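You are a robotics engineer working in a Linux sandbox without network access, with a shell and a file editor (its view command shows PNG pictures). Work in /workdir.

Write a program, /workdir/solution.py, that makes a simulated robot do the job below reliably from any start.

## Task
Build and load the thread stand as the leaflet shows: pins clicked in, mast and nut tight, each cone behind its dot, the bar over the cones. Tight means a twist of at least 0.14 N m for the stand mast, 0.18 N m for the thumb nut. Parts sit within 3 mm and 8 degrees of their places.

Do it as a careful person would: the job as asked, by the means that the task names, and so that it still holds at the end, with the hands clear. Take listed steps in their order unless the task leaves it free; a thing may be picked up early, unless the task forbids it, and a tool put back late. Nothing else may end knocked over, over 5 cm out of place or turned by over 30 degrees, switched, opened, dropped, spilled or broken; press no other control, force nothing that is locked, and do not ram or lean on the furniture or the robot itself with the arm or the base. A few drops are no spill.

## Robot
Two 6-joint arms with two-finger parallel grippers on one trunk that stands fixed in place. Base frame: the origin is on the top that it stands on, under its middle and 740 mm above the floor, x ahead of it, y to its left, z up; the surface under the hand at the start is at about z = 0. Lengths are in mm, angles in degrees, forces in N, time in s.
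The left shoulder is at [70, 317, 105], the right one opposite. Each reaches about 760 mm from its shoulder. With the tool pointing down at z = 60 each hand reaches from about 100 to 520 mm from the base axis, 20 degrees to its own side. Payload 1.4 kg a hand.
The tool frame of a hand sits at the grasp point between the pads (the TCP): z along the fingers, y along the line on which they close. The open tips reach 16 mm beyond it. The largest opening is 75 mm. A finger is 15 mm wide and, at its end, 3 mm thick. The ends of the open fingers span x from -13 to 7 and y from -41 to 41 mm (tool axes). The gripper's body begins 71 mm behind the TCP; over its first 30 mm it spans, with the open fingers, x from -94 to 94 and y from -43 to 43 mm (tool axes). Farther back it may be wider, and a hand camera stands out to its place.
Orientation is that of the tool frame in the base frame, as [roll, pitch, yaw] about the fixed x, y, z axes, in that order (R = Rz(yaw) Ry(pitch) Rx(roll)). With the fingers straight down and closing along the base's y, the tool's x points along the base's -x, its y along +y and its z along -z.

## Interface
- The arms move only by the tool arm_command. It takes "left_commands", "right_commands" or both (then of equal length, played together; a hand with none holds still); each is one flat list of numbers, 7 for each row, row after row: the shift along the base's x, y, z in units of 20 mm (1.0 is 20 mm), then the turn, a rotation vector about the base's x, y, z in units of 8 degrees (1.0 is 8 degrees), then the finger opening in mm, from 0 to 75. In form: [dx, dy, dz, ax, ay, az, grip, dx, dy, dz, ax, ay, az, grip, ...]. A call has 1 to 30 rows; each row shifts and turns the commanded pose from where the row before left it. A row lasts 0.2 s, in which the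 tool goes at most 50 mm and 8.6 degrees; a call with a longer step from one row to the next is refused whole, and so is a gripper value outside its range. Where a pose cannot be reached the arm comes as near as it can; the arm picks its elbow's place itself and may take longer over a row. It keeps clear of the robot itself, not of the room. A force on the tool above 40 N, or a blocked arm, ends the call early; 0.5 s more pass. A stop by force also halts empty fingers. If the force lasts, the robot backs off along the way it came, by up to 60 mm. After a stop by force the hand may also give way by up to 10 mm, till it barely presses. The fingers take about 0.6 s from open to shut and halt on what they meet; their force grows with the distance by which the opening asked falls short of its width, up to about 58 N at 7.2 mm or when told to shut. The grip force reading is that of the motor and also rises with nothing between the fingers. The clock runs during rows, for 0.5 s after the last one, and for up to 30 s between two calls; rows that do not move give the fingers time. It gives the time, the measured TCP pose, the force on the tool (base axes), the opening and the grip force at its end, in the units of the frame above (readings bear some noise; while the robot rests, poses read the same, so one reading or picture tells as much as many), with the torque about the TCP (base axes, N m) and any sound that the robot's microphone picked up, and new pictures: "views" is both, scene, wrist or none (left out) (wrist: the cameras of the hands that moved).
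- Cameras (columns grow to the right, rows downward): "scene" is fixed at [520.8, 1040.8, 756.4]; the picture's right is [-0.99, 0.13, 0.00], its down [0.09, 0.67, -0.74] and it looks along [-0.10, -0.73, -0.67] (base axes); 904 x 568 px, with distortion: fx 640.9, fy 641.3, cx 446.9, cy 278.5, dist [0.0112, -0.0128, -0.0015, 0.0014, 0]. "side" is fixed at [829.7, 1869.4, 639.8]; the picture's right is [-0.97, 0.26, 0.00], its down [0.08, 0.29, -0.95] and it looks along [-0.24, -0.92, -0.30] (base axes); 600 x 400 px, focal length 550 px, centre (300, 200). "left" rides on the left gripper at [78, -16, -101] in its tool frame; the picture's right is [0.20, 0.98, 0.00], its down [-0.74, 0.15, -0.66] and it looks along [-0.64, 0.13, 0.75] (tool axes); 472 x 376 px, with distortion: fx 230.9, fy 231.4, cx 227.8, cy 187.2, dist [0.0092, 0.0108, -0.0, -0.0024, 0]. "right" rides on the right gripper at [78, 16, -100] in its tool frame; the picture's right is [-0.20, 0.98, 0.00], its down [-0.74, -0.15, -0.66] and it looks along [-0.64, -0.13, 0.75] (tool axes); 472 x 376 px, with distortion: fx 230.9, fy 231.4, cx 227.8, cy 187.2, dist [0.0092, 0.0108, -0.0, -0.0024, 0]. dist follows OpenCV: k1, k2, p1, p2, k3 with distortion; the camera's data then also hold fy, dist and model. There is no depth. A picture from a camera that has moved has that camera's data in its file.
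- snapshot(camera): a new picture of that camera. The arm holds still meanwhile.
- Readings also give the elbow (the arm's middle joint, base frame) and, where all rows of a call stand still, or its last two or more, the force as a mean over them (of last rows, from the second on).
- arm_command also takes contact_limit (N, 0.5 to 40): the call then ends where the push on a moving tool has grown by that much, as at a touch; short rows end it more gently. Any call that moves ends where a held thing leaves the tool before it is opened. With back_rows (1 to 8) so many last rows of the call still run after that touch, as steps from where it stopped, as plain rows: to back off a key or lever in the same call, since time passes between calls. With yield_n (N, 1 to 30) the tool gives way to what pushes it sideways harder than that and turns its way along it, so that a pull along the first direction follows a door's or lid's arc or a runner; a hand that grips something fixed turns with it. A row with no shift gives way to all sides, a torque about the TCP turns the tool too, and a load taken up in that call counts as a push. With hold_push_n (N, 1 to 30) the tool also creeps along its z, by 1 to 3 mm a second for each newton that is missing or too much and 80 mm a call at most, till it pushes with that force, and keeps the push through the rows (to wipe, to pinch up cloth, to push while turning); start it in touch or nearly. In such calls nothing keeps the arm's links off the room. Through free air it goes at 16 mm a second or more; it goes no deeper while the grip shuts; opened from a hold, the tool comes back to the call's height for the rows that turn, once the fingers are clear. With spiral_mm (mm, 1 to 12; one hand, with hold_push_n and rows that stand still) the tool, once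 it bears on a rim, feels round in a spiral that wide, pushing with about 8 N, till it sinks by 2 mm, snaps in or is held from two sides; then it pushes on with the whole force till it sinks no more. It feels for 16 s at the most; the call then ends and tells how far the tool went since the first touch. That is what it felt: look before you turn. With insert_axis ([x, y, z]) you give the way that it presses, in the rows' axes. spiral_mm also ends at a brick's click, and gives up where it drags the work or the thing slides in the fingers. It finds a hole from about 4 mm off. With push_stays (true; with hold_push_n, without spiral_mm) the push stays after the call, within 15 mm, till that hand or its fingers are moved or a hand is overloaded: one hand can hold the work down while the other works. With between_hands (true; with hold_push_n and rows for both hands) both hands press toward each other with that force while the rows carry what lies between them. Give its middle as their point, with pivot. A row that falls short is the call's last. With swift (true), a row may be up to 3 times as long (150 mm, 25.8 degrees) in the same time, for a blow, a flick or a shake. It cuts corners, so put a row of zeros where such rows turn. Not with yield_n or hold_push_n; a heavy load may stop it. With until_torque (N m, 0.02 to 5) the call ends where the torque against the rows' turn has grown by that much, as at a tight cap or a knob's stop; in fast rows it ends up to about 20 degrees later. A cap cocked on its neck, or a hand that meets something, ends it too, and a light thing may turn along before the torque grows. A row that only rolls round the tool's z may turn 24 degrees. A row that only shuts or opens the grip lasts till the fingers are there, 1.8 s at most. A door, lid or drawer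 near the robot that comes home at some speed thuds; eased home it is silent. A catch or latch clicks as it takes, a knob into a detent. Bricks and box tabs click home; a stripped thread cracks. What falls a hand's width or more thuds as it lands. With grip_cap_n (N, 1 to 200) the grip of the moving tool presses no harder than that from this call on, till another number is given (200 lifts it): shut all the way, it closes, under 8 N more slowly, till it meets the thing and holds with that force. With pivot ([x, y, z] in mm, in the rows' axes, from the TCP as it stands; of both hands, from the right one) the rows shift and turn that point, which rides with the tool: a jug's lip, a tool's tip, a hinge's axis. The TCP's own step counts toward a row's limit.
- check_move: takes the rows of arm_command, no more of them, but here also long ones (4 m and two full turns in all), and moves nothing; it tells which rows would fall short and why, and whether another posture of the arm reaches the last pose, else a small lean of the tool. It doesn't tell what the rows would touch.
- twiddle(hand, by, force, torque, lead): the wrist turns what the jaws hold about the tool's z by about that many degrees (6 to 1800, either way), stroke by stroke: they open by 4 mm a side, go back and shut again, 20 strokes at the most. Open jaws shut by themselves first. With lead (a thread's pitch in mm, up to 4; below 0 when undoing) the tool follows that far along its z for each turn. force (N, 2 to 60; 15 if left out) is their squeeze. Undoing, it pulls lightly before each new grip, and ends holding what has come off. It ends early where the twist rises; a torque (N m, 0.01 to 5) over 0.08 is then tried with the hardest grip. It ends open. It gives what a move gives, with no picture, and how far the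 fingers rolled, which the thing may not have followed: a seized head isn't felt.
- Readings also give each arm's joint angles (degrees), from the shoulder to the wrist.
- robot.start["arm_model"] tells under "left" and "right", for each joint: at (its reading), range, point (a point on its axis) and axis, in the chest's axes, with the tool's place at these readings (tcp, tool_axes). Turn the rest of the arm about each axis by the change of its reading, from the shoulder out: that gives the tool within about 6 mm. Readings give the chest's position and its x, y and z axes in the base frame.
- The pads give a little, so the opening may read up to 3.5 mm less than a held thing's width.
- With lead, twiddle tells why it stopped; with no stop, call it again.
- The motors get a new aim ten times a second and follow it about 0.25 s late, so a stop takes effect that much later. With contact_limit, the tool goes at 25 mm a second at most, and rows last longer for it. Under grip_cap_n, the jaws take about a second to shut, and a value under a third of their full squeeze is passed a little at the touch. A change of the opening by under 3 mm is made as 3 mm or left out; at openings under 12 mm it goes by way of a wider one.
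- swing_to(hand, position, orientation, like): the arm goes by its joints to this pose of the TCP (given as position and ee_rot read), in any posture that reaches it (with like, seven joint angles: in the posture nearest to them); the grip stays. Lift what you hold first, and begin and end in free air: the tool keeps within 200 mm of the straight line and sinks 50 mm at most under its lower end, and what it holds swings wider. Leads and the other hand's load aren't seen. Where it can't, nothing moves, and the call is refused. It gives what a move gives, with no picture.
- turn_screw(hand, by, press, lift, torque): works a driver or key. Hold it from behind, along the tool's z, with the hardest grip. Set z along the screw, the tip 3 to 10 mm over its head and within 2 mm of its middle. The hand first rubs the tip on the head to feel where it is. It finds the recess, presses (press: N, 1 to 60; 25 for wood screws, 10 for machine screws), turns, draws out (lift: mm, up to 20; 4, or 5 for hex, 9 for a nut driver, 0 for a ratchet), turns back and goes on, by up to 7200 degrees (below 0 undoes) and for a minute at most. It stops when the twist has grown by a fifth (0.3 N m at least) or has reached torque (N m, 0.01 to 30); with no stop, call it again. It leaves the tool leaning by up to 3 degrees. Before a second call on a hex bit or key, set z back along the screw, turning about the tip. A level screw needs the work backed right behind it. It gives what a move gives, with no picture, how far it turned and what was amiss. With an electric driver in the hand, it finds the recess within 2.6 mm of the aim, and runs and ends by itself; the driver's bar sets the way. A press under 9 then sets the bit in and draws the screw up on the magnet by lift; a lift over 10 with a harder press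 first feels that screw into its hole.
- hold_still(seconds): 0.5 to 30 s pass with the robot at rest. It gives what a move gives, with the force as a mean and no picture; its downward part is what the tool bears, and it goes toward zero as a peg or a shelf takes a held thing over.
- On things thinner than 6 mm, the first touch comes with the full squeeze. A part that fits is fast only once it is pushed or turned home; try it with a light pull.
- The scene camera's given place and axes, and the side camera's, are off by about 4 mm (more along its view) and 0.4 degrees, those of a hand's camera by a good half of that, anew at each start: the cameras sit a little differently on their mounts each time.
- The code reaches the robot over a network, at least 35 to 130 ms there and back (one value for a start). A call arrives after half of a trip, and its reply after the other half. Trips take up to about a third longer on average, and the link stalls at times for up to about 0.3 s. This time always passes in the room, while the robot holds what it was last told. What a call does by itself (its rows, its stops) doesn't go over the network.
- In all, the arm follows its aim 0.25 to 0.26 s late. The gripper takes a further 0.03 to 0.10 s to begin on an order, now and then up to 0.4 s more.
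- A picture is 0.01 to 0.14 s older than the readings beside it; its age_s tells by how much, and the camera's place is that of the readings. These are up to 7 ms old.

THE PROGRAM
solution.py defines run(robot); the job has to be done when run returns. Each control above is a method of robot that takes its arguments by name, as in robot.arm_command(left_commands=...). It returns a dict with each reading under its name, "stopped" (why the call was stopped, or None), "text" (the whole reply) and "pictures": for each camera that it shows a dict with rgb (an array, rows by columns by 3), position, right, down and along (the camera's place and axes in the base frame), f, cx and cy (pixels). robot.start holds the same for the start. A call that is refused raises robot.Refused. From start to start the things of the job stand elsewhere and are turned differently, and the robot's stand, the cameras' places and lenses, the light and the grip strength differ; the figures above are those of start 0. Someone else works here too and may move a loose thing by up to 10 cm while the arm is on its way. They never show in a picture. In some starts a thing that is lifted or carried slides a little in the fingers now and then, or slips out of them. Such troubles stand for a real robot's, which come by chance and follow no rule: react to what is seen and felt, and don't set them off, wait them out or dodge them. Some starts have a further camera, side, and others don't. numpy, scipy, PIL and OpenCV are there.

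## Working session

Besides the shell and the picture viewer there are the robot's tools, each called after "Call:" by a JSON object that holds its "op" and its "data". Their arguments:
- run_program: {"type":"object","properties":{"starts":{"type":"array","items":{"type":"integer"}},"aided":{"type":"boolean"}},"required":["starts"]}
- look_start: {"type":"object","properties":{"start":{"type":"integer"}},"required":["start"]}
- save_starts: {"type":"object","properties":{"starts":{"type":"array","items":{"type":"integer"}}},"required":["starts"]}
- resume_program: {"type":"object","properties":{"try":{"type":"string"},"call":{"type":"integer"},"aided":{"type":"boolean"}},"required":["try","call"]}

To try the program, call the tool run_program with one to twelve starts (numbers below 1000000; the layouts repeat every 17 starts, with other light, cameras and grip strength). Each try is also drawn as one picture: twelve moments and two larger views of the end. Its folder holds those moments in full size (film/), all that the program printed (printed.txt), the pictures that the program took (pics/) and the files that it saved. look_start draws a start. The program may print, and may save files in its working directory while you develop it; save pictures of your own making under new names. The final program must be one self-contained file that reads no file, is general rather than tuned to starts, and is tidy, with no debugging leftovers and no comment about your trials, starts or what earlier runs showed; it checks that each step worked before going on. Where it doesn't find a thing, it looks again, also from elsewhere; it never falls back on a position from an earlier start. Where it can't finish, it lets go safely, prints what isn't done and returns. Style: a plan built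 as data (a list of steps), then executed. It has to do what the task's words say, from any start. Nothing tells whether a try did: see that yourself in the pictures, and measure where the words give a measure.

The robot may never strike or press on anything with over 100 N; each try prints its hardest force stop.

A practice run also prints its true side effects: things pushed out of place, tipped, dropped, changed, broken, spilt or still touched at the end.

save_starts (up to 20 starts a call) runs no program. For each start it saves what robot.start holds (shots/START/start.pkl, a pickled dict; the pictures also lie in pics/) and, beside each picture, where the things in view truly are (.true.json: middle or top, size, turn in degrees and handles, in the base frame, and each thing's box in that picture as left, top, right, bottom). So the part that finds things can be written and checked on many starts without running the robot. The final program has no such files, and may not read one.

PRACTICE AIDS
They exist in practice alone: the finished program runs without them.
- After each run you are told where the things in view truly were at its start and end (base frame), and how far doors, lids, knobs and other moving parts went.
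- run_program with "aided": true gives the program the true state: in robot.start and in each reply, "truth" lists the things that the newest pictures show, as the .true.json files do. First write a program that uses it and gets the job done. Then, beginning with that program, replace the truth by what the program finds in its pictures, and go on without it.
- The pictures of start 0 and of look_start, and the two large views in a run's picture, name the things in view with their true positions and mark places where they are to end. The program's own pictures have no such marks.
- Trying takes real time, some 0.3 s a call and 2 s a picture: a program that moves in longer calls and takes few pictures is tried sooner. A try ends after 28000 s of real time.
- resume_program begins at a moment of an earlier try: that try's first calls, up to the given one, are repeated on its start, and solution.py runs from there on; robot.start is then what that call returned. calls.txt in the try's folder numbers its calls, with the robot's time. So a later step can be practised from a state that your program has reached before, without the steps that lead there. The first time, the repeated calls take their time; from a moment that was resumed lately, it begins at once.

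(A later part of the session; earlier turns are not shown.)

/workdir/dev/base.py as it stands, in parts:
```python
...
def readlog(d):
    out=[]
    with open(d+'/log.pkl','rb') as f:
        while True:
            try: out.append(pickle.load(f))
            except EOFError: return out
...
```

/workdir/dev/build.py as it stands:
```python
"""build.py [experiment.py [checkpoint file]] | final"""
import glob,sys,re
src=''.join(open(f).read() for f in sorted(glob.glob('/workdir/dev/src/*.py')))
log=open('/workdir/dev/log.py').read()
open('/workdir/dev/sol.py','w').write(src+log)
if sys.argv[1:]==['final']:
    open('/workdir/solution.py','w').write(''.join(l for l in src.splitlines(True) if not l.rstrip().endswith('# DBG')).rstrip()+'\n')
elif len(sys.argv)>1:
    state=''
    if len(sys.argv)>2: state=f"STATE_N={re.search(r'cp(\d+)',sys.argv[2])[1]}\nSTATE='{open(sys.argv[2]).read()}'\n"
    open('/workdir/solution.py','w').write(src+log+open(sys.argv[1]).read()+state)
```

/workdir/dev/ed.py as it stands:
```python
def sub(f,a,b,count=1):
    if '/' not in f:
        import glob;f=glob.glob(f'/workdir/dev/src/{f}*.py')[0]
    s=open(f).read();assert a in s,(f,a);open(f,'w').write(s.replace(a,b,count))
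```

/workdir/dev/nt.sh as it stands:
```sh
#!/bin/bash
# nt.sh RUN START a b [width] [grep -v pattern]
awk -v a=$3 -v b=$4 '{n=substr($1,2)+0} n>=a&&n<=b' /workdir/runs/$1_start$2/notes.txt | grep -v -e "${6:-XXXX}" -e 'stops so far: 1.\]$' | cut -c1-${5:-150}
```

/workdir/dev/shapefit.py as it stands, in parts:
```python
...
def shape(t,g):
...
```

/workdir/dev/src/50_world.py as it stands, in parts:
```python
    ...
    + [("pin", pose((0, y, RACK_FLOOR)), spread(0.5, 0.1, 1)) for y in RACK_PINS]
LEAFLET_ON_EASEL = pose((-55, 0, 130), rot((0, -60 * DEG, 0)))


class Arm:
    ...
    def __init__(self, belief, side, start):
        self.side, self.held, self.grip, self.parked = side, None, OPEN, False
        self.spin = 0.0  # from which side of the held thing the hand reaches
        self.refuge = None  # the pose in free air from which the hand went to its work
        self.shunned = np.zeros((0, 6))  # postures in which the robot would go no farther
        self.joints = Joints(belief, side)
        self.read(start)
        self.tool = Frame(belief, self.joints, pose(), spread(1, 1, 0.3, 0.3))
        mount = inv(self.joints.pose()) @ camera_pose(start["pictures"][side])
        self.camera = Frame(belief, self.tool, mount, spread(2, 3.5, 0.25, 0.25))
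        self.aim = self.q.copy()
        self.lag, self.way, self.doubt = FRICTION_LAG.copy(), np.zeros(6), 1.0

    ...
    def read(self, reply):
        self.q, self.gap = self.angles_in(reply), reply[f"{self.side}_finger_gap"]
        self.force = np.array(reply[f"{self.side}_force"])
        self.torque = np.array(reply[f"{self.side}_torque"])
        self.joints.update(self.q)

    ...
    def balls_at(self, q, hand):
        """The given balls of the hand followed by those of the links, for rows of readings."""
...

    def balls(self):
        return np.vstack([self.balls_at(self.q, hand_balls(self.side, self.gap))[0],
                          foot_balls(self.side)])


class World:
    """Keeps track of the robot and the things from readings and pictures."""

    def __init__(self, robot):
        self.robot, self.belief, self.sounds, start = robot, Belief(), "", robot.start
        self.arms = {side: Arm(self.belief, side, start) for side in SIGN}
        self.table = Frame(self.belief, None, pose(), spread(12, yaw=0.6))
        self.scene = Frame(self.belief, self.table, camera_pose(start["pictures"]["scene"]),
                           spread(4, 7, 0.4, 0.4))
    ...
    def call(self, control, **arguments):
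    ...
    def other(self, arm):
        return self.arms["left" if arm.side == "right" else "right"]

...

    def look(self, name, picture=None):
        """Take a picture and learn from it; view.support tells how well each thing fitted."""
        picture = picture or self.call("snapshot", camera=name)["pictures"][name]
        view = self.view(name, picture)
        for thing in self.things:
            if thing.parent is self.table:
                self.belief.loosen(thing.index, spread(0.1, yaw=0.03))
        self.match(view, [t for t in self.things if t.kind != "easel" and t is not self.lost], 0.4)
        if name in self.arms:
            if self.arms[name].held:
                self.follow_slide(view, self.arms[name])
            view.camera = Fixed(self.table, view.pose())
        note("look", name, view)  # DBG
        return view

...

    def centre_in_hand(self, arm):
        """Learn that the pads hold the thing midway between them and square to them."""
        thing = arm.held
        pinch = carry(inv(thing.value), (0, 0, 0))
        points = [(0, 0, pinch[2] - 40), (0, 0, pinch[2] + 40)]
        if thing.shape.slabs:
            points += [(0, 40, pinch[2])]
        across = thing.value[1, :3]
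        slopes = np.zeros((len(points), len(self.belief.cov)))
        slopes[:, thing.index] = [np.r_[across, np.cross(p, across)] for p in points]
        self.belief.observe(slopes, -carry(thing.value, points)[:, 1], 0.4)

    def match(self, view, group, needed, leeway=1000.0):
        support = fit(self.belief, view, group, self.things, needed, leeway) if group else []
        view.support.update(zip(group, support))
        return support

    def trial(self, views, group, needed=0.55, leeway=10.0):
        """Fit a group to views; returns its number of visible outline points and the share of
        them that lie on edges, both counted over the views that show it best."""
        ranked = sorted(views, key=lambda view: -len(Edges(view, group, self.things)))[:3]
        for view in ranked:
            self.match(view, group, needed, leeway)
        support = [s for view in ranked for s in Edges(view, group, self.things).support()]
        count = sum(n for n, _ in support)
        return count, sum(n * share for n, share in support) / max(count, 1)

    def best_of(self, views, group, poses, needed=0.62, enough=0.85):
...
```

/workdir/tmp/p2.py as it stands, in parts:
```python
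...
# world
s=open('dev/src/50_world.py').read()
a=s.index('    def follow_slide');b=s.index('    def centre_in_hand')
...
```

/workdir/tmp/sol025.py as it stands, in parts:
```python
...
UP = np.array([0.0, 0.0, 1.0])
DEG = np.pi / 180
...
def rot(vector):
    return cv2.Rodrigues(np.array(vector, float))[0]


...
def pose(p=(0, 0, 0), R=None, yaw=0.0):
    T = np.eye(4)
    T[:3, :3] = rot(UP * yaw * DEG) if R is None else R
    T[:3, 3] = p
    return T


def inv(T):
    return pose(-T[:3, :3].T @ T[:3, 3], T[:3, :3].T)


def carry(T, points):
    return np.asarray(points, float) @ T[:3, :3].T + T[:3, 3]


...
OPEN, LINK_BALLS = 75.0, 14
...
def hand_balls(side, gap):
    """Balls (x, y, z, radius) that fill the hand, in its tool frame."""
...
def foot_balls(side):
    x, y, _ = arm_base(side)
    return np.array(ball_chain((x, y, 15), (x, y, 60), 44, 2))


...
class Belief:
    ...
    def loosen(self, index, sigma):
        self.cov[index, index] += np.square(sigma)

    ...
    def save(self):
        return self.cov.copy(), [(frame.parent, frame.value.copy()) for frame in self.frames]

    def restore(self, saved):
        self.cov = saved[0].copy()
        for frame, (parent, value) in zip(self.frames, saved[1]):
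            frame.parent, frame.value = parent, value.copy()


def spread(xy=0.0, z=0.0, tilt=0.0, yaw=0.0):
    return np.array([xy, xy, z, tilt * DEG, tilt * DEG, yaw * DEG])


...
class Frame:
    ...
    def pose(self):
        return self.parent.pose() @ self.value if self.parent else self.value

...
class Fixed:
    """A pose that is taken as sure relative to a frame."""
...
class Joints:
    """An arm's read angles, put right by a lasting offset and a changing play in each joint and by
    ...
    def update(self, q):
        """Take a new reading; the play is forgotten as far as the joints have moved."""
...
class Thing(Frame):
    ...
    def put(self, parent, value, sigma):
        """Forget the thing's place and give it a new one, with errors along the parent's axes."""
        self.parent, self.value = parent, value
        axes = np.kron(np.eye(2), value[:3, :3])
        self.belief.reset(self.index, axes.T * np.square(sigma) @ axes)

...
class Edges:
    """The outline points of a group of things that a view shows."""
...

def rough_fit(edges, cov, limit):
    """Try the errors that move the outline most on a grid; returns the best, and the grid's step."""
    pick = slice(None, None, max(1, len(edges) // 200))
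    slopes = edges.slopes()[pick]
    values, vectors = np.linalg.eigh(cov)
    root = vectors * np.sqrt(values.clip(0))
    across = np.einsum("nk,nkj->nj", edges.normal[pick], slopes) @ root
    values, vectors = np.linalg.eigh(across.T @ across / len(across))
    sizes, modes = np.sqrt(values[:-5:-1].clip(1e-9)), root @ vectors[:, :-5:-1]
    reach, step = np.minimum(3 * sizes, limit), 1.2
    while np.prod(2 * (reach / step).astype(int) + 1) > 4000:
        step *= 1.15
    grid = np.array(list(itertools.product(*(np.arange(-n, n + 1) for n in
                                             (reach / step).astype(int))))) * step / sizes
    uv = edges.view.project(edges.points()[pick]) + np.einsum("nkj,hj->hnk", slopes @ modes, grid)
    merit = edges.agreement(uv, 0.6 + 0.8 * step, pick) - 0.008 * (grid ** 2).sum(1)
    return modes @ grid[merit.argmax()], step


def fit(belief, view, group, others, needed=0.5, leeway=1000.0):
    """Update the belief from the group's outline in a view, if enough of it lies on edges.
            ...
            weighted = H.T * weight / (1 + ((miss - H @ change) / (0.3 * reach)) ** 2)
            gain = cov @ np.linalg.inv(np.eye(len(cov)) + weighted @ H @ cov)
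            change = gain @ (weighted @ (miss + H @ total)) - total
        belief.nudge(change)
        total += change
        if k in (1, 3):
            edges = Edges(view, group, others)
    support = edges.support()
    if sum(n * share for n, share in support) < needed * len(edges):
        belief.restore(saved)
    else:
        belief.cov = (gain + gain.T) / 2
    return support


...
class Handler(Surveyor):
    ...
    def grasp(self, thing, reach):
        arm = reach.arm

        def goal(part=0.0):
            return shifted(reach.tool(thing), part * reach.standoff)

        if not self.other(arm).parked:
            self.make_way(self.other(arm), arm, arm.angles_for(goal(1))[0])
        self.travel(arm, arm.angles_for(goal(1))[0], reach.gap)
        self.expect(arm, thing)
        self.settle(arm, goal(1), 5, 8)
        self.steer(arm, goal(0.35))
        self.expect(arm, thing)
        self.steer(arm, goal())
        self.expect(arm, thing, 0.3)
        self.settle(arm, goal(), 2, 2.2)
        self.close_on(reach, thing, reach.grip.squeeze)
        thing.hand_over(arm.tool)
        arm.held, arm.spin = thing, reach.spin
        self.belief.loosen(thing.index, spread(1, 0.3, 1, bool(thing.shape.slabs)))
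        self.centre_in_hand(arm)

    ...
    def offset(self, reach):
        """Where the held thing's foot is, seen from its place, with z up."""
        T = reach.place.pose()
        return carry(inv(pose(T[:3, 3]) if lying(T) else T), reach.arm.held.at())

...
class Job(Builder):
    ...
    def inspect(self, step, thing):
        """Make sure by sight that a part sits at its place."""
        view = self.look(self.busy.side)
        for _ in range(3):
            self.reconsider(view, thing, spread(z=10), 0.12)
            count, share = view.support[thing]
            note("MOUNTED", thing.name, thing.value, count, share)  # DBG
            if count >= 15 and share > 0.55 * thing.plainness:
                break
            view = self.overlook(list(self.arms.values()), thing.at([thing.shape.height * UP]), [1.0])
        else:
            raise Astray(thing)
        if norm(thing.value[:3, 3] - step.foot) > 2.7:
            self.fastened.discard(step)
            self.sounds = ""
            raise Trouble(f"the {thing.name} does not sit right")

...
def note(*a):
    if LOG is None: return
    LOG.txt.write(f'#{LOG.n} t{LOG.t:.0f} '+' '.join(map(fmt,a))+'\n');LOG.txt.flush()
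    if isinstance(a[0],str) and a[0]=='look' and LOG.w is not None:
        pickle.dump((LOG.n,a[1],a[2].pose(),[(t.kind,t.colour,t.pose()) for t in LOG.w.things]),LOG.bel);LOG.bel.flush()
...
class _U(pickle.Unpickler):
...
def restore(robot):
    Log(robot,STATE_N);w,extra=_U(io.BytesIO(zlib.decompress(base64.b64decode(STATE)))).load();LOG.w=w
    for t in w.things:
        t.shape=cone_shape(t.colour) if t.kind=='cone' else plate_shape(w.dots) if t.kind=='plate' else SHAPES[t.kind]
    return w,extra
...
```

```bash
cd /workdir && grep -n "CARRY nut" runs/025_start{37,40,46,50}/notes.txt | cut -c1-120; n=$(grep "CARRY nut" runs/025_start46/notes.txt | head -1 | cut -d' ' -f1 | tr -d '#'); dev/nt.sh 025 46 $n $((n+260)) 190 'settle\|inhand\|closed' | sed -E 's/ (pla|lea|rac|mas|pin|hol|con|cus)[0-9]+\/[0-9.]+//g' | cut -c1-110 | head -90
```

```text
runs/025_start37/notes.txt:474:#533 t734 CARRY nut 6.94 right 35 40 40 P[438.94 -49.37 204.68][0.00 0.05 0.21]
runs/025_start40/notes.txt:576:#642 t863 CARRY nut 7.01 right 40 40 50 P[439.28 0.18 204.78][-0.04 0.04 -0.09]
runs/025_start46/notes.txt:606:#752 t984 CARRY nut 7.29 right 35 40 40 P[439.21 -99.25 204.74][-0.00 0.08 0.23]
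runs/025_start50/notes.txt:479:#530 t731 CARRY nut 6.97 right 35 30 40 P[439.45 -100.11 204.63][-0.04 0.05 0.13]
#752 t984 look scene bar68/0.9 nut26/1.0
#752 t984 CARRY nut 7.29 right 35 40 40 P[439.21 -99.25 204.74][-0.00 0.08 0.23]
#754 t988 look right nut54/0.8
#756 t990 look right nut57/0.9
#758 t991 look right nut60/0.9
#761 t994 look right nut33/0.9
#763 t999 look right bar225/0.9 nut33/0.9
#765 t1001 look right bar232/0.9 nut33/0.8
#768 t1004 look right bar228/0.9 nut33/0.8
#768 t1004 probe nut (0, 0) [-0.25 0.18 5.50] [0.43 0.83 -1.72] [0.63 -0.72 -1.61] 3.10
#773 t1010 look right bar231/0.8 nut33/0.9
#773 t1010 probe nut (-1.5, 0) [-2.11 -0.43 7.91] [-0.05 -0.42 -1.38] [0.06 -1.14 -1.14] 3.50
#777 t1014 look right bar235/0.9 nut33/0.8
#777 t1014 probe nut (1.5, 0) [1.72 -0.09 6.51] [1.64 0.05 -1.44] [1.58 -1.02 -1.28] 5.20
#781 t1018 look right bar226/0.8 nut33/0.8
#781 t1018 probe nut (0, 0) [-0.03 -0.02 7.67] [1.15 0.90 -4.43] [1.05 0.31 -4.34] 4.80
#782 t1019 lower [0.60 0.97 5.48] [2.70 1.10 5.20]
#783 t1024 stroke 40 -20 -0.07 0.03 [-2.50 -4.10 -2.80] [18.00 0.00 210.18]
#787 t1030 look right bar136/0.9 nut60/0.7
#790 t1040 stroke 80 -20 -0.03 0.05 [-3.00 -3.40 -0.10] [18.04 0.05 210.65]
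#794 t1046 look right bar139/0.9 nut61/0.8
#797 t1056 stroke 80 -20 0.01 0.07 [-2.60 -3.90 0.00] [17.99 0.17 210.41]
#801 t1062 look right bar141/1.0 nut60/0.8
#804 t1069 stroke 80 -20 0.00 0.04 [-2.00 -4.80 0.10] [17.99 0.21 210.05]
#807 t1074 look right bar145/1.0 nut60/0.8
#809 t1081 stroke 80 -20 0.07 0.11 [-2.60 -3.10 -3.60] [18.00 0.23 209.84]
#812 t1086 look right bar141/1.0 nut61/0.9
#814 t1092 stroke 80 -20 0.04 0.08 [-2.00 -3.50 -0.30] [18.00 0.26 209.55]
#817 t1097 look right bar147/1.0 nut60/0.8
#819 t1104 stroke 80 -20 0.04 0.08 [-0.70 -2.30 -3.20] [18.00 0.28 209.31]
#822 t1109 look right bar141/1.0 nut61/0.9
#824 t1116 stroke 80 -20 0.00 0.04 [-3.20 -4.40 -4.00] [18.01 0.30 208.99]
#827 t1121 look right bar149/1.0 nut60/0.8
#829 t1127 stroke 80 -20 0.02 0.06 [-0.90 -1.20 -0.50] [18.01 0.34 208.69]
#832 t1132 look right bar140/0.9 nut60/0.9
#834 t1139 stroke 80 -20 0.05 0.09 [-3.40 -5.90 -4.70] [18.01 0.33 208.44]
#837 t1144 look right bar139/1.0 nut60/0.9
#839 t1150 stroke 80 -20 0.02 0.06 [-1.40 -3.30 -3.30] [18.02 0.35 208.18]
#842 t1155 look right bar143/1.0 nut61/0.9
#846 t1164 stroke 80 -20 0.00 0.04 [-2.70 -3.80 -0.50] [18.03 0.36 207.82]
#849 t1169 look right bar140/1.0 nut60/0.8
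#851 t1175 stroke 80 -20 0.02 0.06 [-2.90 -2.80 -4.50] [18.03 0.37 207.53]
#854 t1180 look right bar140/1.0 nut61/0.8
#857 t1188 stroke 80 -20 0.03 0.07 [-2.40 -3.50 -0.60] [18.03 0.36 207.26]
#860 t1193 look right bar143/1.0 nut60/0.8
#862 t1200 stroke 80 -20 0.04 0.08 [0.70 -1.40 0.40] [18.03 0.37 206.99]
#865 t1204 look right bar138/0.2 nut61/0.9
#867 t1211 stroke 80 -20 0.00 0.04 [0.80 -1.30 -0.40] [18.03 0.36 206.73]
#870 t1216 look right bar142/0.2 nut60/0.8
#872 t1223 stroke 80 -20 0.02 0.06 [-4.00 -5.60 -3.10] [18.03 0.34 206.48]
#875 t1228 look right bar140/0.2 nut61/0.8
#877 t1235 stroke 80 -20 0.00 0.04 [-2.70 -4.30 -3.00] [18.03 0.35 206.13]
#880 t1240 look right bar141/0.2 nut60/0.8
#882 t1246 stroke 80 -20 0.02 0.06 [-2.10 -4.40 -1.90] [18.03 0.33 205.91]
#885 t1251 look right bar137/0.1 nut60/0.8
#887 t1258 stroke 80 -20 0.05 0.09 [-3.60 -4.00 -4.60] [18.03 0.32 205.63]
#890 t1263 look right bar138/0.1 nut60/0.8
#892 t1270 stroke 80 -20 0.03 0.07 [-2.80 -3.20 -3.10] [18.03 0.32 205.36]
#895 t1275 look right bar139/0.1 nut60/0.8
#897 t1281 stroke 80 -20 0.13 0.17 [-2.90 -4.70 -2.40] [18.03 0.31 205.01]
#901 t1287 look right bar141/0.1 nut61/0.8
#903 t1294 stroke 80 -20 0.30 0.34 [1.20 -4.90 -4.10] [18.02 0.30 204.85]
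#907 t1298 look right bar234/0.1 nut61/0.8
#910 t1304 stroke 10 -20 0.33 0.37 [-1.80 -4.50 0.10] [17.99 0.20 204.64]
#914 t1308 look right bar212/0.1 nut60/0.9
#916 t1311 look right bar194/0.1 nut54/0.9
#916 t1311 MOUNTED nut P[17.98 0.16 204.70][-0.63 -0.16 0.00] 54 0.91
#916 t1311 CHECKPOINT 916
#917 t1311 look scene bar76/0.2 nut28/1.0
#917 t1311 CARRY cushion 7.27 right 45 80 10 P[384.31 -99.81 15.92][0.00 0.08 0.23]
#920 t1319 look right
#922 t1320 look right
#924 t1322 look right
#927 t1326 look right
#929 t1331 look right
#931 t1332 look right
#935 t1337 look right
#935 t1337 probe cushion (0, 0) [0.18 -0.05 5.69] [1.25 0.79 -7.83] [1.88 -0.46 -7.41] 1.20
#936 t1338 lower [1.90 0.74 -0.33] [-2.10 -2.80 0.30]
#940 t1341 look right
#940 t1341 MOUNTED cushion P[-36.49 0.14 16.12][-0.08 -0.00 -0.00] 63 0.76
#941 t1341 look scene bar113/0.8 nut28/1.0
#944 t1350 look left bar142/0.8 nut31/0.8
#944 t1350 AUDIT 12.63
#944 t1350 CHECKPOINT 944
#945 t1350 look left bar142/0.8 nut31/0.8
#945 t1350 MOUNTED bar P[17.33 -0.71 194.72][0.20 0.03 -167.41] 142 0.79
#946 t1350 look scene bar76/0.9 nut28/0.9
#946 t1350 skew 12.58 P[17.33 -0.70 194.72][0.20 0.03 -167.42]
#946 t1350 shove -12.58 12.93 left P[378.48 21.89 200.83][48.94 132.71 -17.81] P[412.88 31.41 200.86][44.60 13
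```

```bash
cd /workdir && for s in 46 37 40 50; do n=$(grep "CARRY nut" runs/025_start$s/notes.txt | head -1 | cut -d' ' -f1 | tr -d '#'); echo == $s; dev/nt.sh 025 $s $((n+25)) $((n+170)) 190 'inhand' | sed -E 's/ (pla|lea|rac|mas|pin|hol|con|cus|nut)[0-9]+\/[0-9.]+//g' | awk '/ stroke /{printf "\n%s z=%s tw=%s", $1,$NF,$6} / look /{printf " %s",$5} / settle /{printf " s%s",$6} /closed/{printf " c%s",$8}' | sed -E 's/\]\[[-0-9.]+//' | tail -16 | cut -c1-100; echo; done; cat tmp/o1.txt tmp/o2.txt; ls tmp/held | wc -l
```

```text
== 46
#829 z=208.69] tw=0.02 bar140/0.9 s-0.28] c19.31
#834 z=208.44] tw=0.05 bar139/1.0 s-0.91] c22.02
#839 z=208.18] tw=0.02 bar143/1.0 s-1.09] s3.13] s-0.95] c22.42
#846 z=207.82] tw=0.00 bar140/1.0 s-1.48] c20.69
#851 z=207.53] tw=0.02 bar140/1.0 s-1.50] s-1.24] c16.91
#857 z=207.26] tw=0.03 bar143/1.0 s-1.06] c21.99
#862 z=206.99] tw=0.04 bar138/0.2 s-0.61] c21.91
#867 z=206.73] tw=0.00 bar142/0.2 s-0.43] c20.25
#872 z=206.48] tw=0.02 bar140/0.2 s-0.44] c21.62
#877 z=206.13] tw=0.00 bar141/0.2 s-0.13] c21.45
#882 z=205.91] tw=0.02 bar137/0.1 s-1.29] c22.24
#887 z=205.63] tw=0.05 bar138/0.1 s-1.16] c22.25
#892 z=205.36] tw=0.03 bar139/0.1 s-0.94] c22.32
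#897 z=205.01] tw=0.13 bar141/0.1 s-0.34] c20.93
#903 z=204.85] tw=0.30 bar234/0.1 s3.47] s-1.28] c22.68
#910 z=204.64] tw=0.33 bar212/0.1 bar194/0.1 bar76/0.2  s-4.10] 

== 37
#610 z=208.41] tw=0.01 bar140/1.0 s-0.80] c22.09
#615 z=208.16] tw=0.00 bar136/1.0 s0.04] c21.18
#620 z=207.88] tw=0.02 bar135/1.0 s-0.29] c20.72
#625 z=207.66] tw=0.04 bar138/1.0 s-0.45] c20.65
#630 z=207.33] tw=0.01 bar133/1.0 s0.54] c20.47
#635 z=207.08] tw=0.04 bar133/0.9 s-0.26] c21.38
#640 z=206.96] tw=0.06 bar132/0.5 s0.02] c19.43
#645 z=206.67] tw=0.04 bar141/0.3 s-0.44] c19.87
#650 z=206.32] tw=0.00 bar141/0.2 s-0.08] c21.34
#655 z=205.98] tw=0.02 bar132/0.1 s-0.89] c22.26
#660 z=205.81] tw=0.04 bar134/0.2 s-1.12] c22.16
#665 z=205.57] tw=0.02 bar140/0.2 s0.77] c20.41
#670 z=205.39] tw=0.03 bar136/0.1 s-0.34] c21.35
#675 z=205.10] tw=0.00 bar139/0.2 s-0.83] c21.98
#680 z=204.69] tw=0.28 bar222/0.2 s2.18] s0.50] c21.68
#687 z=204.47] tw=0.28 bar208/0.0 bar193/0.1 bar99/0.2  s5.15] s-5.07]   s0.70] c25.66

== 40
#734 z=209.24] tw=0.02 bar143/0.9 s-1.66] s0.04] c22.00
#740 z=208.97] tw=0.03 bar139/1.0 s-1.66] s-0.99] c21.92
#746 z=208.82] tw=0.09 bar145/0.9 s0.26] c18.09
#751 z=208.53] tw=0.04 bar143/0.9 s-0.41] c21.69
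#756 z=208.36] tw=0.04 bar145/0.9 s-0.75] c19.23
#761 z=208.02] tw=0.03 bar143/0.9 s-1.20] c21.38
#766 z=207.72] tw=0.04 bar139/0.9 s-0.42] c16.39
#771 z=207.51] tw=0.02 bar138/0.9 s-1.46] c21.22
#776 z=207.26] tw=0.04 bar143/0.9 s0.02] c20.74
#781 z=207.08] tw=0.02 bar137/0.5 s-0.95] c22.42
#786 z=206.83] tw=0.07 bar138/0.4 s-0.97] c21.58
#791 z=206.48] tw=0.01 bar143/0.2 s-0.42] c20.90
#796 z=206.16] tw=-0.03 bar135/0.2 s-0.48] c16.87
#801 z=205.87] tw=0.03 bar142/0.1 s0.34] c19.36
#806 z=205.78] tw=0.03 bar137/0.1 s-0.97] c21.02
#811 z=205.45] tw=0.04

== 50
#606 z=208.36] tw=-0.01 bar139/1.0 s0.18] c20.10
#611 z=208.06] tw=0.06 bar140/1.0 s0.35] c20.79
#616 z=207.90] tw=0.02 bar139/1.0 s0.46] c20.28
#621 z=207.51] tw=-0.02 bar140/1.0 s0.23] c20.89
#626 z=207.25] tw=0.06 bar138/0.8 s0.85] c21.04
#631 z=206.92] tw=0.01 bar139/0.4 s-0.49] c21.20
#636 z=206.79] tw=0.02 bar135/0.4 s-0.16] c20.89
#641 z=206.36] tw=0.04 bar139/0.3 s0.95] c19.91
#646 z=206.36] tw=0.04 bar134/0.2 s0.16] c21.30
#651 z=206.04] tw=0.01 bar136/0.2 s0.44] c20.30
#656 z=205.58] tw=0.04 bar137/0.2 s0.54] c20.73
#661 z=205.47] tw=0.01 bar137/0.2 s-0.12] c20.39
#666 z=205.31] tw=0.03 bar135/0.2 s0.22] c21.45
#671 z=205.00] tw=0.05 bar138/0.2 s-0.53] c21.63
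#676 z=204.86] tw=0.58 bar237/0.2 s1.46] c19.45
#682 z=204.52] tw=0.66 bar206/0.1 bar195/0.2 bar92/0.2  s-0.59]   s0.28] c25.32 

59
```

```bash
cd /workdir && cat dev/ed.py && python3 - <<'E'
import sys;sys.path.insert(0,'dev')
from ed import sub
sub('50','''LEAFLET_ON_EASEL = pose((-55, 0, 130), rot((0, -60 * DEG, 0)))
''','''LEAFLET_ON_EASEL = pose((-55, 0, 136), rot((0, -60 * DEG, 0)))
SLIDES = (0, 6, 12, 18, 24)  # how far down a thing may have slid in the fingers
''')
sub('50','''        self.spin = 0.0  # from which side of the held thing the hand reaches
''','''        self.spin = 0.0  # from which side of the held thing the hand reaches
        self.pinch = 0.0  # how far above its foot the held thing was taken
''')
sub('50','''    def balls(self):
        return np.vstack([self.balls_at(self.q, hand_balls(self.side, self.gap))[0],
                          foot_balls(self.side)])
''','''    def balls(self):
        return np.vstack([self.balls_at(self.q, hand_balls(self.side, self.gap))[0],
                          foot_balls(self.side)])

    def distance(self, q, other):
        """How near to the other arm this one is in a posture."""
        mine, theirs = self.balls_at(q, hand_balls(self.side, OPEN))[0], other.balls()
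        return (cdist(mine[:, :3], theirs[:, :3]) - mine[:, 3:] - theirs[:, 3]).min()

    def slide(self):
        """How far the held thing has slid down in the fingers."""
        return inv(self.held.value)[2, 3] - self.pinch
''')
s=open('dev/src/50_world.py').read()
a=s.index('    def look(self, name');b=s.index('    def centre_in_hand')
new='''    def look(self, name):
        """Take a picture and learn from it; view.support tells how well each thing fitted."""
        view = self.view(name, self.call("snapshot", camera=name)["pictures"][name])
        arm = self.arms.get(name)
        if arm and arm.held:
            self.follow_slide(view, arm)
        for thing in self.things:
            if thing.parent is self.table:
                self.belief.loosen(thing.index, spread(0.1, yaw=0.03))
        group = [t for t in self.things if t.kind not in ("easel", "leaflet")
                 and t is not self.lost and t not in view.support]
        count, share = overall(self.match(view, group, 0.4))
        if arm:
            if count >= 80 and share < 0.4:
                self.reconsider(view, group, arm.joints, 3 * np.tile(Joints.PLAY, 2), 0.2)
            view.camera = Fixed(self.table, view.pose())
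        note("look", name, view)  # DBG
        return view

    def follow_slide(self, view, arm):
        """Fit the held thing as it is believed to sit in the hand, and as it would after a slide."""
        thing, saved, trials = arm.held, self.belief.save(), []
        guesses = [(0, spread(), 0)] + [(arm.slide() - slide, spread(0.4, 3, 1), 0.05) for slide in SLIDES]
        for rise, sigma, handicap in guesses + [(0, spread(2, 3, 3, 3 * bool(thing.shape.slabs)), 0.14)]:
            before = thing.value  # DBG
            thing.value = thing.value @ pose(rise * UP)
            self.belief.loosen(thing.index, sigma)
            if handicap:
                self.centre_in_hand(arm)
            (count, share), = fit(self.belief, view, [thing], self.things, 0.4)
            if not trials or (share >= 0.62 and arm.slide() > -4 and count * share > trials[0][1] + 2.5):
                trials.append((share - handicap, count * share, (count, share), self.belief.save()))
                if len(trials) > 1: note("SLID?", thing.name, trials[0][2][1], share, rise, inv(before) @ thing.value)  # DBG
            self.belief.restore(saved)
            if trials[0][0] > 0.95:
                break
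        *_, view.support[thing], best = max(trials, key=lambda entry: entry[0])
        self.belief.restore(best)
        if best is not trials[0][3]: note("SLID", thing.name, trials[0][2][1], view.support[thing][1], inv(before) @ thing.value)  # DBG

    def reconsider(self, view, group, frame, sigma, gain):
        """Take a frame to have shifted if a group of things then suits a view clearly better."""
        saved, (count, share) = self.belief.save(), overall([view.support[t] for t in group])
        needed, points = max(share + gain, 0.62), count * share + 2.5
        self.belief.loosen(frame.index, sigma)
        support = fit(self.belief, view, group, self.things, needed)
        count, share = overall(support)
        if share >= needed and count * share > points:
            note("RECONSIDERED", type(frame).__name__, needed, share)  # DBG
            view.support.update(zip(group, support))
        else:
            self.belief.restore(saved)

'''
open('dev/src/50_world.py','w').write(s[:a]+new+s[b:])
sub('50','''        support = [s for view in ranked for s in Edges(view, group, self.things).support()]
        count = sum(n for n, _ in support)
        return count, sum(n * share for n, share in support) / max(count, 1)
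''','''        return overall([s for view in ranked for s in Edges(view, group, self.things).support()])
''')
sub('40','''def rough_fit(edges''','''def overall(support):
    """The number of points and the share of them on edges, over several things."""
    count = sum(n for n, _ in support)
    return count, sum(n * share for n, share in support) / max(count, 1)


def rough_fit(edges''')
sub('40','''    if sum(n * share for n, share in support) < needed * len(edges):''','''    if overall(support)[1] < needed:''')
sub('90','self.reconsider(view, thing, spread(z=10), 0.12)','self.reconsider(view, [thing], thing, spread(z=10), 0.12)')
sub('80','''        arm.held, arm.spin = thing, reach.spin
''','''        arm.held, arm.spin, arm.pinch = thing, reach.spin, inv(thing.value)[2, 3]
''')
E
python3 dev/build.py; cat tmp/o1.txt tmp/o2.txt; ls tmp/held | wc -l; pgrep -f t51 | wc -l
```

```text
def sub(f,a,b,count=1):
    if '/' not in f:
        import glob;f=glob.glob(f'/workdir/dev/src/{f}*.py')[0]
    s=open(f).read();assert a in s,(f,a);open(f,'w').write(s.replace(a,b,count))
97
2
```

```bash
cd /workdir && cat > tmp/t53.py <<'E'
"""held sequences: old against new look"""
import sys,glob,re,os,io,zlib,base64,time,numpy as np
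sys.path[:0]=['/workdir/tmp','/workdir/dev']
import sol025,sol
from base import readlog
np.set_printoptions(precision=1,suppress=True,linewidth=200)
class One:
    class Refused(Exception): pass
    def snapshot(s,camera): return s.r
def seq(S,f,L):
    n=int(os.path.basename(f).split('_')[1]);S.LOG=None;notes=[]
    S.note=lambda *a:notes.append(' '.join(map(S.fmt,a))) if a[0] in('SLID','RECONSIDERED') else None
    w,_=S._U(io.BytesIO(zlib.decompress(base64.b64decode(open(f).read())))).load();w.robot=One()
    arm=w.carry.put.arm;t=arm.held;arm.pinch=S.inv(t.value)[2,3];out=[];g=S.inv(t.value)[:3,3]
    for e in L[n+1:]:
        rows=e[1].get(arm.side+'_commands')
        if rows and rows[-1]>0 or len(out)>=6: break
        if e[0]=='snapshot':
            w.robot.r=e[2];w.belief.loosen(t.index,S.spread(z=.5));v=w.look(e[1]['camera'])
            if e[1]['camera']==arm.side: out.append((e[3],S.inv(t.value)[:3,3]-g,S.rot(-S.UP*w.carry.put.spin*S.DEG)@w.offset(w.carry.put),v.support[t][1]))
        elif 'left_position' in e[2]:
            for a in w.arms.values(): a.read(e[2])
    return out,notes
logs={}
for pat in sys.argv[2:]:
  for f in sorted(glob.glob(f'/workdir/tmp/held/{pat}.txt'),key=lambda f:[int(x) for x in re.findall(r'\d+',f)]):
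    st=os.path.basename(f).split('_')[0]
    if st not in logs: logs={st:readlog(f'/workdir/runs/025_start{st}')}
    (a,na),(b,nb)=seq(sol025,f,logs[st]),seq(sol,f,logs[st])
    if sys.argv[1]=='v':
        print(os.path.basename(f),na,nb)
        for x,y in zip(a,b): print('  ',x[0],'old',x[1],x[2],'%.2f'%x[3],'| new',y[1],y[2],'%.2f'%y[3])
    else:
        k=min(2,len(a)-1);print(os.path.basename(f),'d',b[k][2]-a[k][2],'last',b[-1][2]-a[-1][2],'%.2f %.2f'%(a[-1][3],b[-1][3]),len(na),[x[:60] for x in nb],flush=True)
E
OMP_NUM_THREADS=1 python3 tmp/t53.py v '35_*' '48_*mast' '46_10*' '42_*mast' '45_3[56]*' '51_54*'
```

```text
35_16_mast.txt ['SLID mast 0.65 0.79 P[0.11 -0.07 -14.17][-1.07 0.63 -0.02]'] ['SLID mast 0.59 0.85 P[-0.56 0.31 -14.98][-2.04 1.41 0.05]']
   18 old [-2.6 -4.7 14.6] [-104.3  134.1   -3.2] 0.79 | new [-3.1 -5.6 14.8] [-104.9  133.7   -3.5] 0.85
   20 old [-2.8 -5.1 14.7] [-3.8 -0.4 25.4] 0.88 | new [-3.3 -5.9 14.9] [-4.4 -0.3 24.7] 0.94
   22 old [-2.9 -5.2 15.8] [-2.2  1.1 14.2] 0.87 | new [-3.4 -5.9 16.1] [-3.   1.2 13.6] 0.89
   25 old [-3.  -5.3 16. ] [ 0.5 -0.2 13.2] 0.89 | new [-3.4 -6.  16.3] [-0.7 -0.2 13. ] 0.88
   31 old [-3.1 -5.5 16.1] [-2.1 -0.2 13.3] 0.87 | new [-3.5 -6.1 16.3] [-3.3 -0.1 13. ] 0.85
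   35 old [-3.1 -5.5 16.1] [ 2.6  0.5 13.2] 0.84 | new [-3.6 -6.2 16.3] [ 1.3  0.6 12.9] 0.85
48_16_mast.txt ['SLID mast 0.54 0.85 P[0.14 0.04 -20.73][0.02 -0.04 0.02]', 'SLID mast 0.80 0.94 P[0.03 1.19 0.05][0.47 -0.01 -0.00]'] ['SLID mast 0.54 0.84 P[-0.22 0.30 -21.84][0.37 -0.35 0.07]', 'SLID mast 0.81 0.94 P[-0.38 0.83 -0.18][0.37 0.13 0.01]']
   18 old [ 1.1  0.7 21.9] [-113.2  124.4  -13. ] 0.85 | new [ 1.1  0.7 21.8] [-112.6  124.5  -12.9] 0.84
   20 old [ 1.2  0.9 21.9] [-1.9  1.9 25.3] 0.94 | new [ 1.3  0.9 21.9] [-1.9  1.6 25.3] 0.94
   22 old [ 1.3  1.  21.7] [-2.   0.9 16.2] 0.92 | new [ 1.3  1.  21.8] [-2.2  0.8 16.4] 0.91
   25 old [ 1.4  1.1 21.7] [-0.2  0.   5.1] 0.88 | new [ 1.4  1.  21.8] [-0.4  0.1  5.2] 0.88
46_106_pin.txt ['SLID pin 0.85 0.94 P[0.05 0.01 13.52][0.02 -0.03 -0.01]'] []
   108 old [-0.4  0.1 -0.1] [-175.4   16.9   25.5] 0.90 | new [-0.4  0.1 -0.1] [-175.4   17.    25.5] 0.88
   110 old [-0.4  0.1 -0.2] [-1.6  3.4 29.1] 1.00 | new [-0.4  0.2 -0.2] [-1.7  3.6 29. ] 1.00
   112 old [-0.4  0.1 -0.2] [ 1.3  2.  20.7] 0.90 | new [-0.4  0.2 -0.2] [ 1.1  2.2 20.7] 0.90
   118 old [ -0.4   0.2 -13.6] [ 0.5 -0.6 15. ] 0.94 | new [-0.4  0.2 -0. ] [ 0.4 -0.5  1.4] 0.85
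   125 old [ -0.5   0.2 -13. ] [-0.3 -0.6 13.9] 0.76 | new [-0.5  0.2  0.2] [-0.2 -0.5  0.6] 0.81
   132 old [ -0.5   0.2 -13.1] [ 0.1 -0.4 13.8] 0.74 | new [-0.6  0.2  0.3] [ 0.3 -0.2  0.3] 0.85
42_19_mast.txt [] ['RECONSIDERED Joints 0.62 0.96']
   21 old [-0.2  0.3  0. ] [-183.6 -226.6    9.1] 0.96 | new [-0.2  0.2  0. ] [-183.6 -226.7    9.1] 0.96
   23 old [-0.2  0.4  0.1] [-6.9 -1.5 30. ] 0.99 | new [-0.2  0.3  0.1] [-11.  -12.9  25. ] 0.98
   27 old [-0.2  0.4  0.1] [-5.   1.5 22.4] 0.97 | new [-0.2  0.4  0.1] [-8.8 -9.5 17.1] 0.98
   35 old [-0.3  0.6  0.1] [-291.7  244.1  155.9] 0.99 | new [-0.3  0.5  0.1] [-293.   239.   152.4] 0.98
   37 old [-0.3  0.5  0. ] [-9.  -5.7 25. ] 0.96 | new [-0.3  0.5  0. ] [-8.9 -6.1 24. ] 0.95
   39 old [-0.3  0.4  0. ] [-1.  -1.3 21.2] 0.92 | new [-0.3  0.4  0. ] [-0.9 -1.7 20.5] 0.92
45_359_cone.txt ['SLID red cone 0.36 0.90 P[0.94 0.90 -5.32][0.05 -3.63 0.05]'] ['SLID red cone 0.34 0.90 P[0.62 0.87 -5.22][0.13 -2.74 0.05]', 'SLID red cone 0.85 0.92 P[-0.74 -0.04 0.15][-0.09 0.17 0.04]']
   361 old [-0.2 -0.2 -0.9] [-163.6 -250.9   -5.8] 0.94 | new [-0.2 -0.2 -0.9] [-164.4 -252.6   -4.8] 0.94
   363 old [ 4.4 -1.   3.9] [-2.6 -0.6 74.8] 0.90 | new [ 3.3 -0.8  4.2] [-2.6 -0.8 74.3] 0.90
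   365 old [ 4.5 -1.   3.8] [ 0.1  0.5 70.2] 0.91 | new [ 3.9 -0.9  4. ] [ 0.6  0.4 69.5] 0.90
   368 old [ 4.5 -1.   3.8] [-0.7  1.4 55. ] 0.91 | new [ 4.1 -1.   4. ] [-0.2  1.3 54.4] 0.91
   374 old [ 4.5 -1.   3.9] [ 3.6  0.3 10.6] 0.93 | new [ 4.2 -1.   4. ] [ 3.6  0.2 10.5] 0.92
   378 old [ 4.5 -1.   3.9] [ 3.8 -0.2 10.4] 0.83 | new [ 4.7 -1.1  3.9] [ 3.2 -0.3 10.3] 0.92
51_546_nut.txt ['SLID nut 0.09 0.76 P[0.40 -0.04 -3.57][-0.02 0.38 -0.00]', 'SLID nut 0.76 0.95 P[0.91 0.01 -0.30][0.04 1.52 0.00]'] ['SLID nut 0.09 0.87 P[0.51 -0.08 -4.15][-0.05 1.35 -0.00]', 'SLID nut 0.79 0.87 P[0.26 -0.02 0.03][0.04 0.48 0.00]']
   548 old [-0.8  0.  -0.3] [-116.3  120.4 -173.3] 0.84 | new [-0.8  0.  -0.3] [-116.3  120.4 -173.3] 0.81
   550 old [-1.3  0.   3.7] [-0.1  2.4 21.2] 0.76 | new [-1.8  0.1  3.7] [ 0.4  2.3 20.8] 0.87
   552 old [-1.6  0.   3.8] [ 0.7  0.2 16.4] 0.79 | new [-2.   0.   3.7] [ 1.   0.2 16. ] 0.84
   555 old [-3.4  0.   3.8] [2.2 0.3 5.6] 0.95 | new [-2.4  0.1  3.6] [1.5 0.3 5.7] 0.87
```

```bash
cd /workdir && cat dev/ov.py | head -30; python3 dev/ov.py runs/025_start35 right 15 22 2 2 | tail -1
```

```text
"""ov.py RUN cams a b [cols scale] : pictures with the believed outlines"""
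from rp import *
d=sys.argv[1];L=readlog(d);B=[]
with open(d+'/belief.pkl','rb') as f:
    while True:
        try: B.append(pickle.load(f))
        except EOFError: break
a,b=int(sys.argv[3]),int(sys.argv[4]);cols=int(sys.argv[5]) if len(sys.argv)>5 else 3;sc=float(sys.argv[6]) if len(sys.argv)>6 else 1.2
crop=eval(sys.argv[7]) if len(sys.argv)>7 else None
ims=[]
for n,c,T,things in B:
    if c not in sys.argv[2].split(',') or not a<=n<=b: continue
    p=[e for e in L if e[3]==n][-1][2]['pictures'][c];bl=Belief();v=View(p,Frame(bl,None,T,spread()),POLE_BALLS[:1]);v.raw=p['rgb']
    G=[Thing(bl,k,None,P,spread(),col) for k,col,P in things if k!='easel']
    im=draw(v,G,sc)
    if crop: x0,y0,x1,y1=[int(x*sc) for x in crop];im=im[y0:y1,x0:x1]
    ims.append(lab(im,f'{n}{c[0]}'))
mont(ims,'/workdir/tmp/m.png',cols)
```

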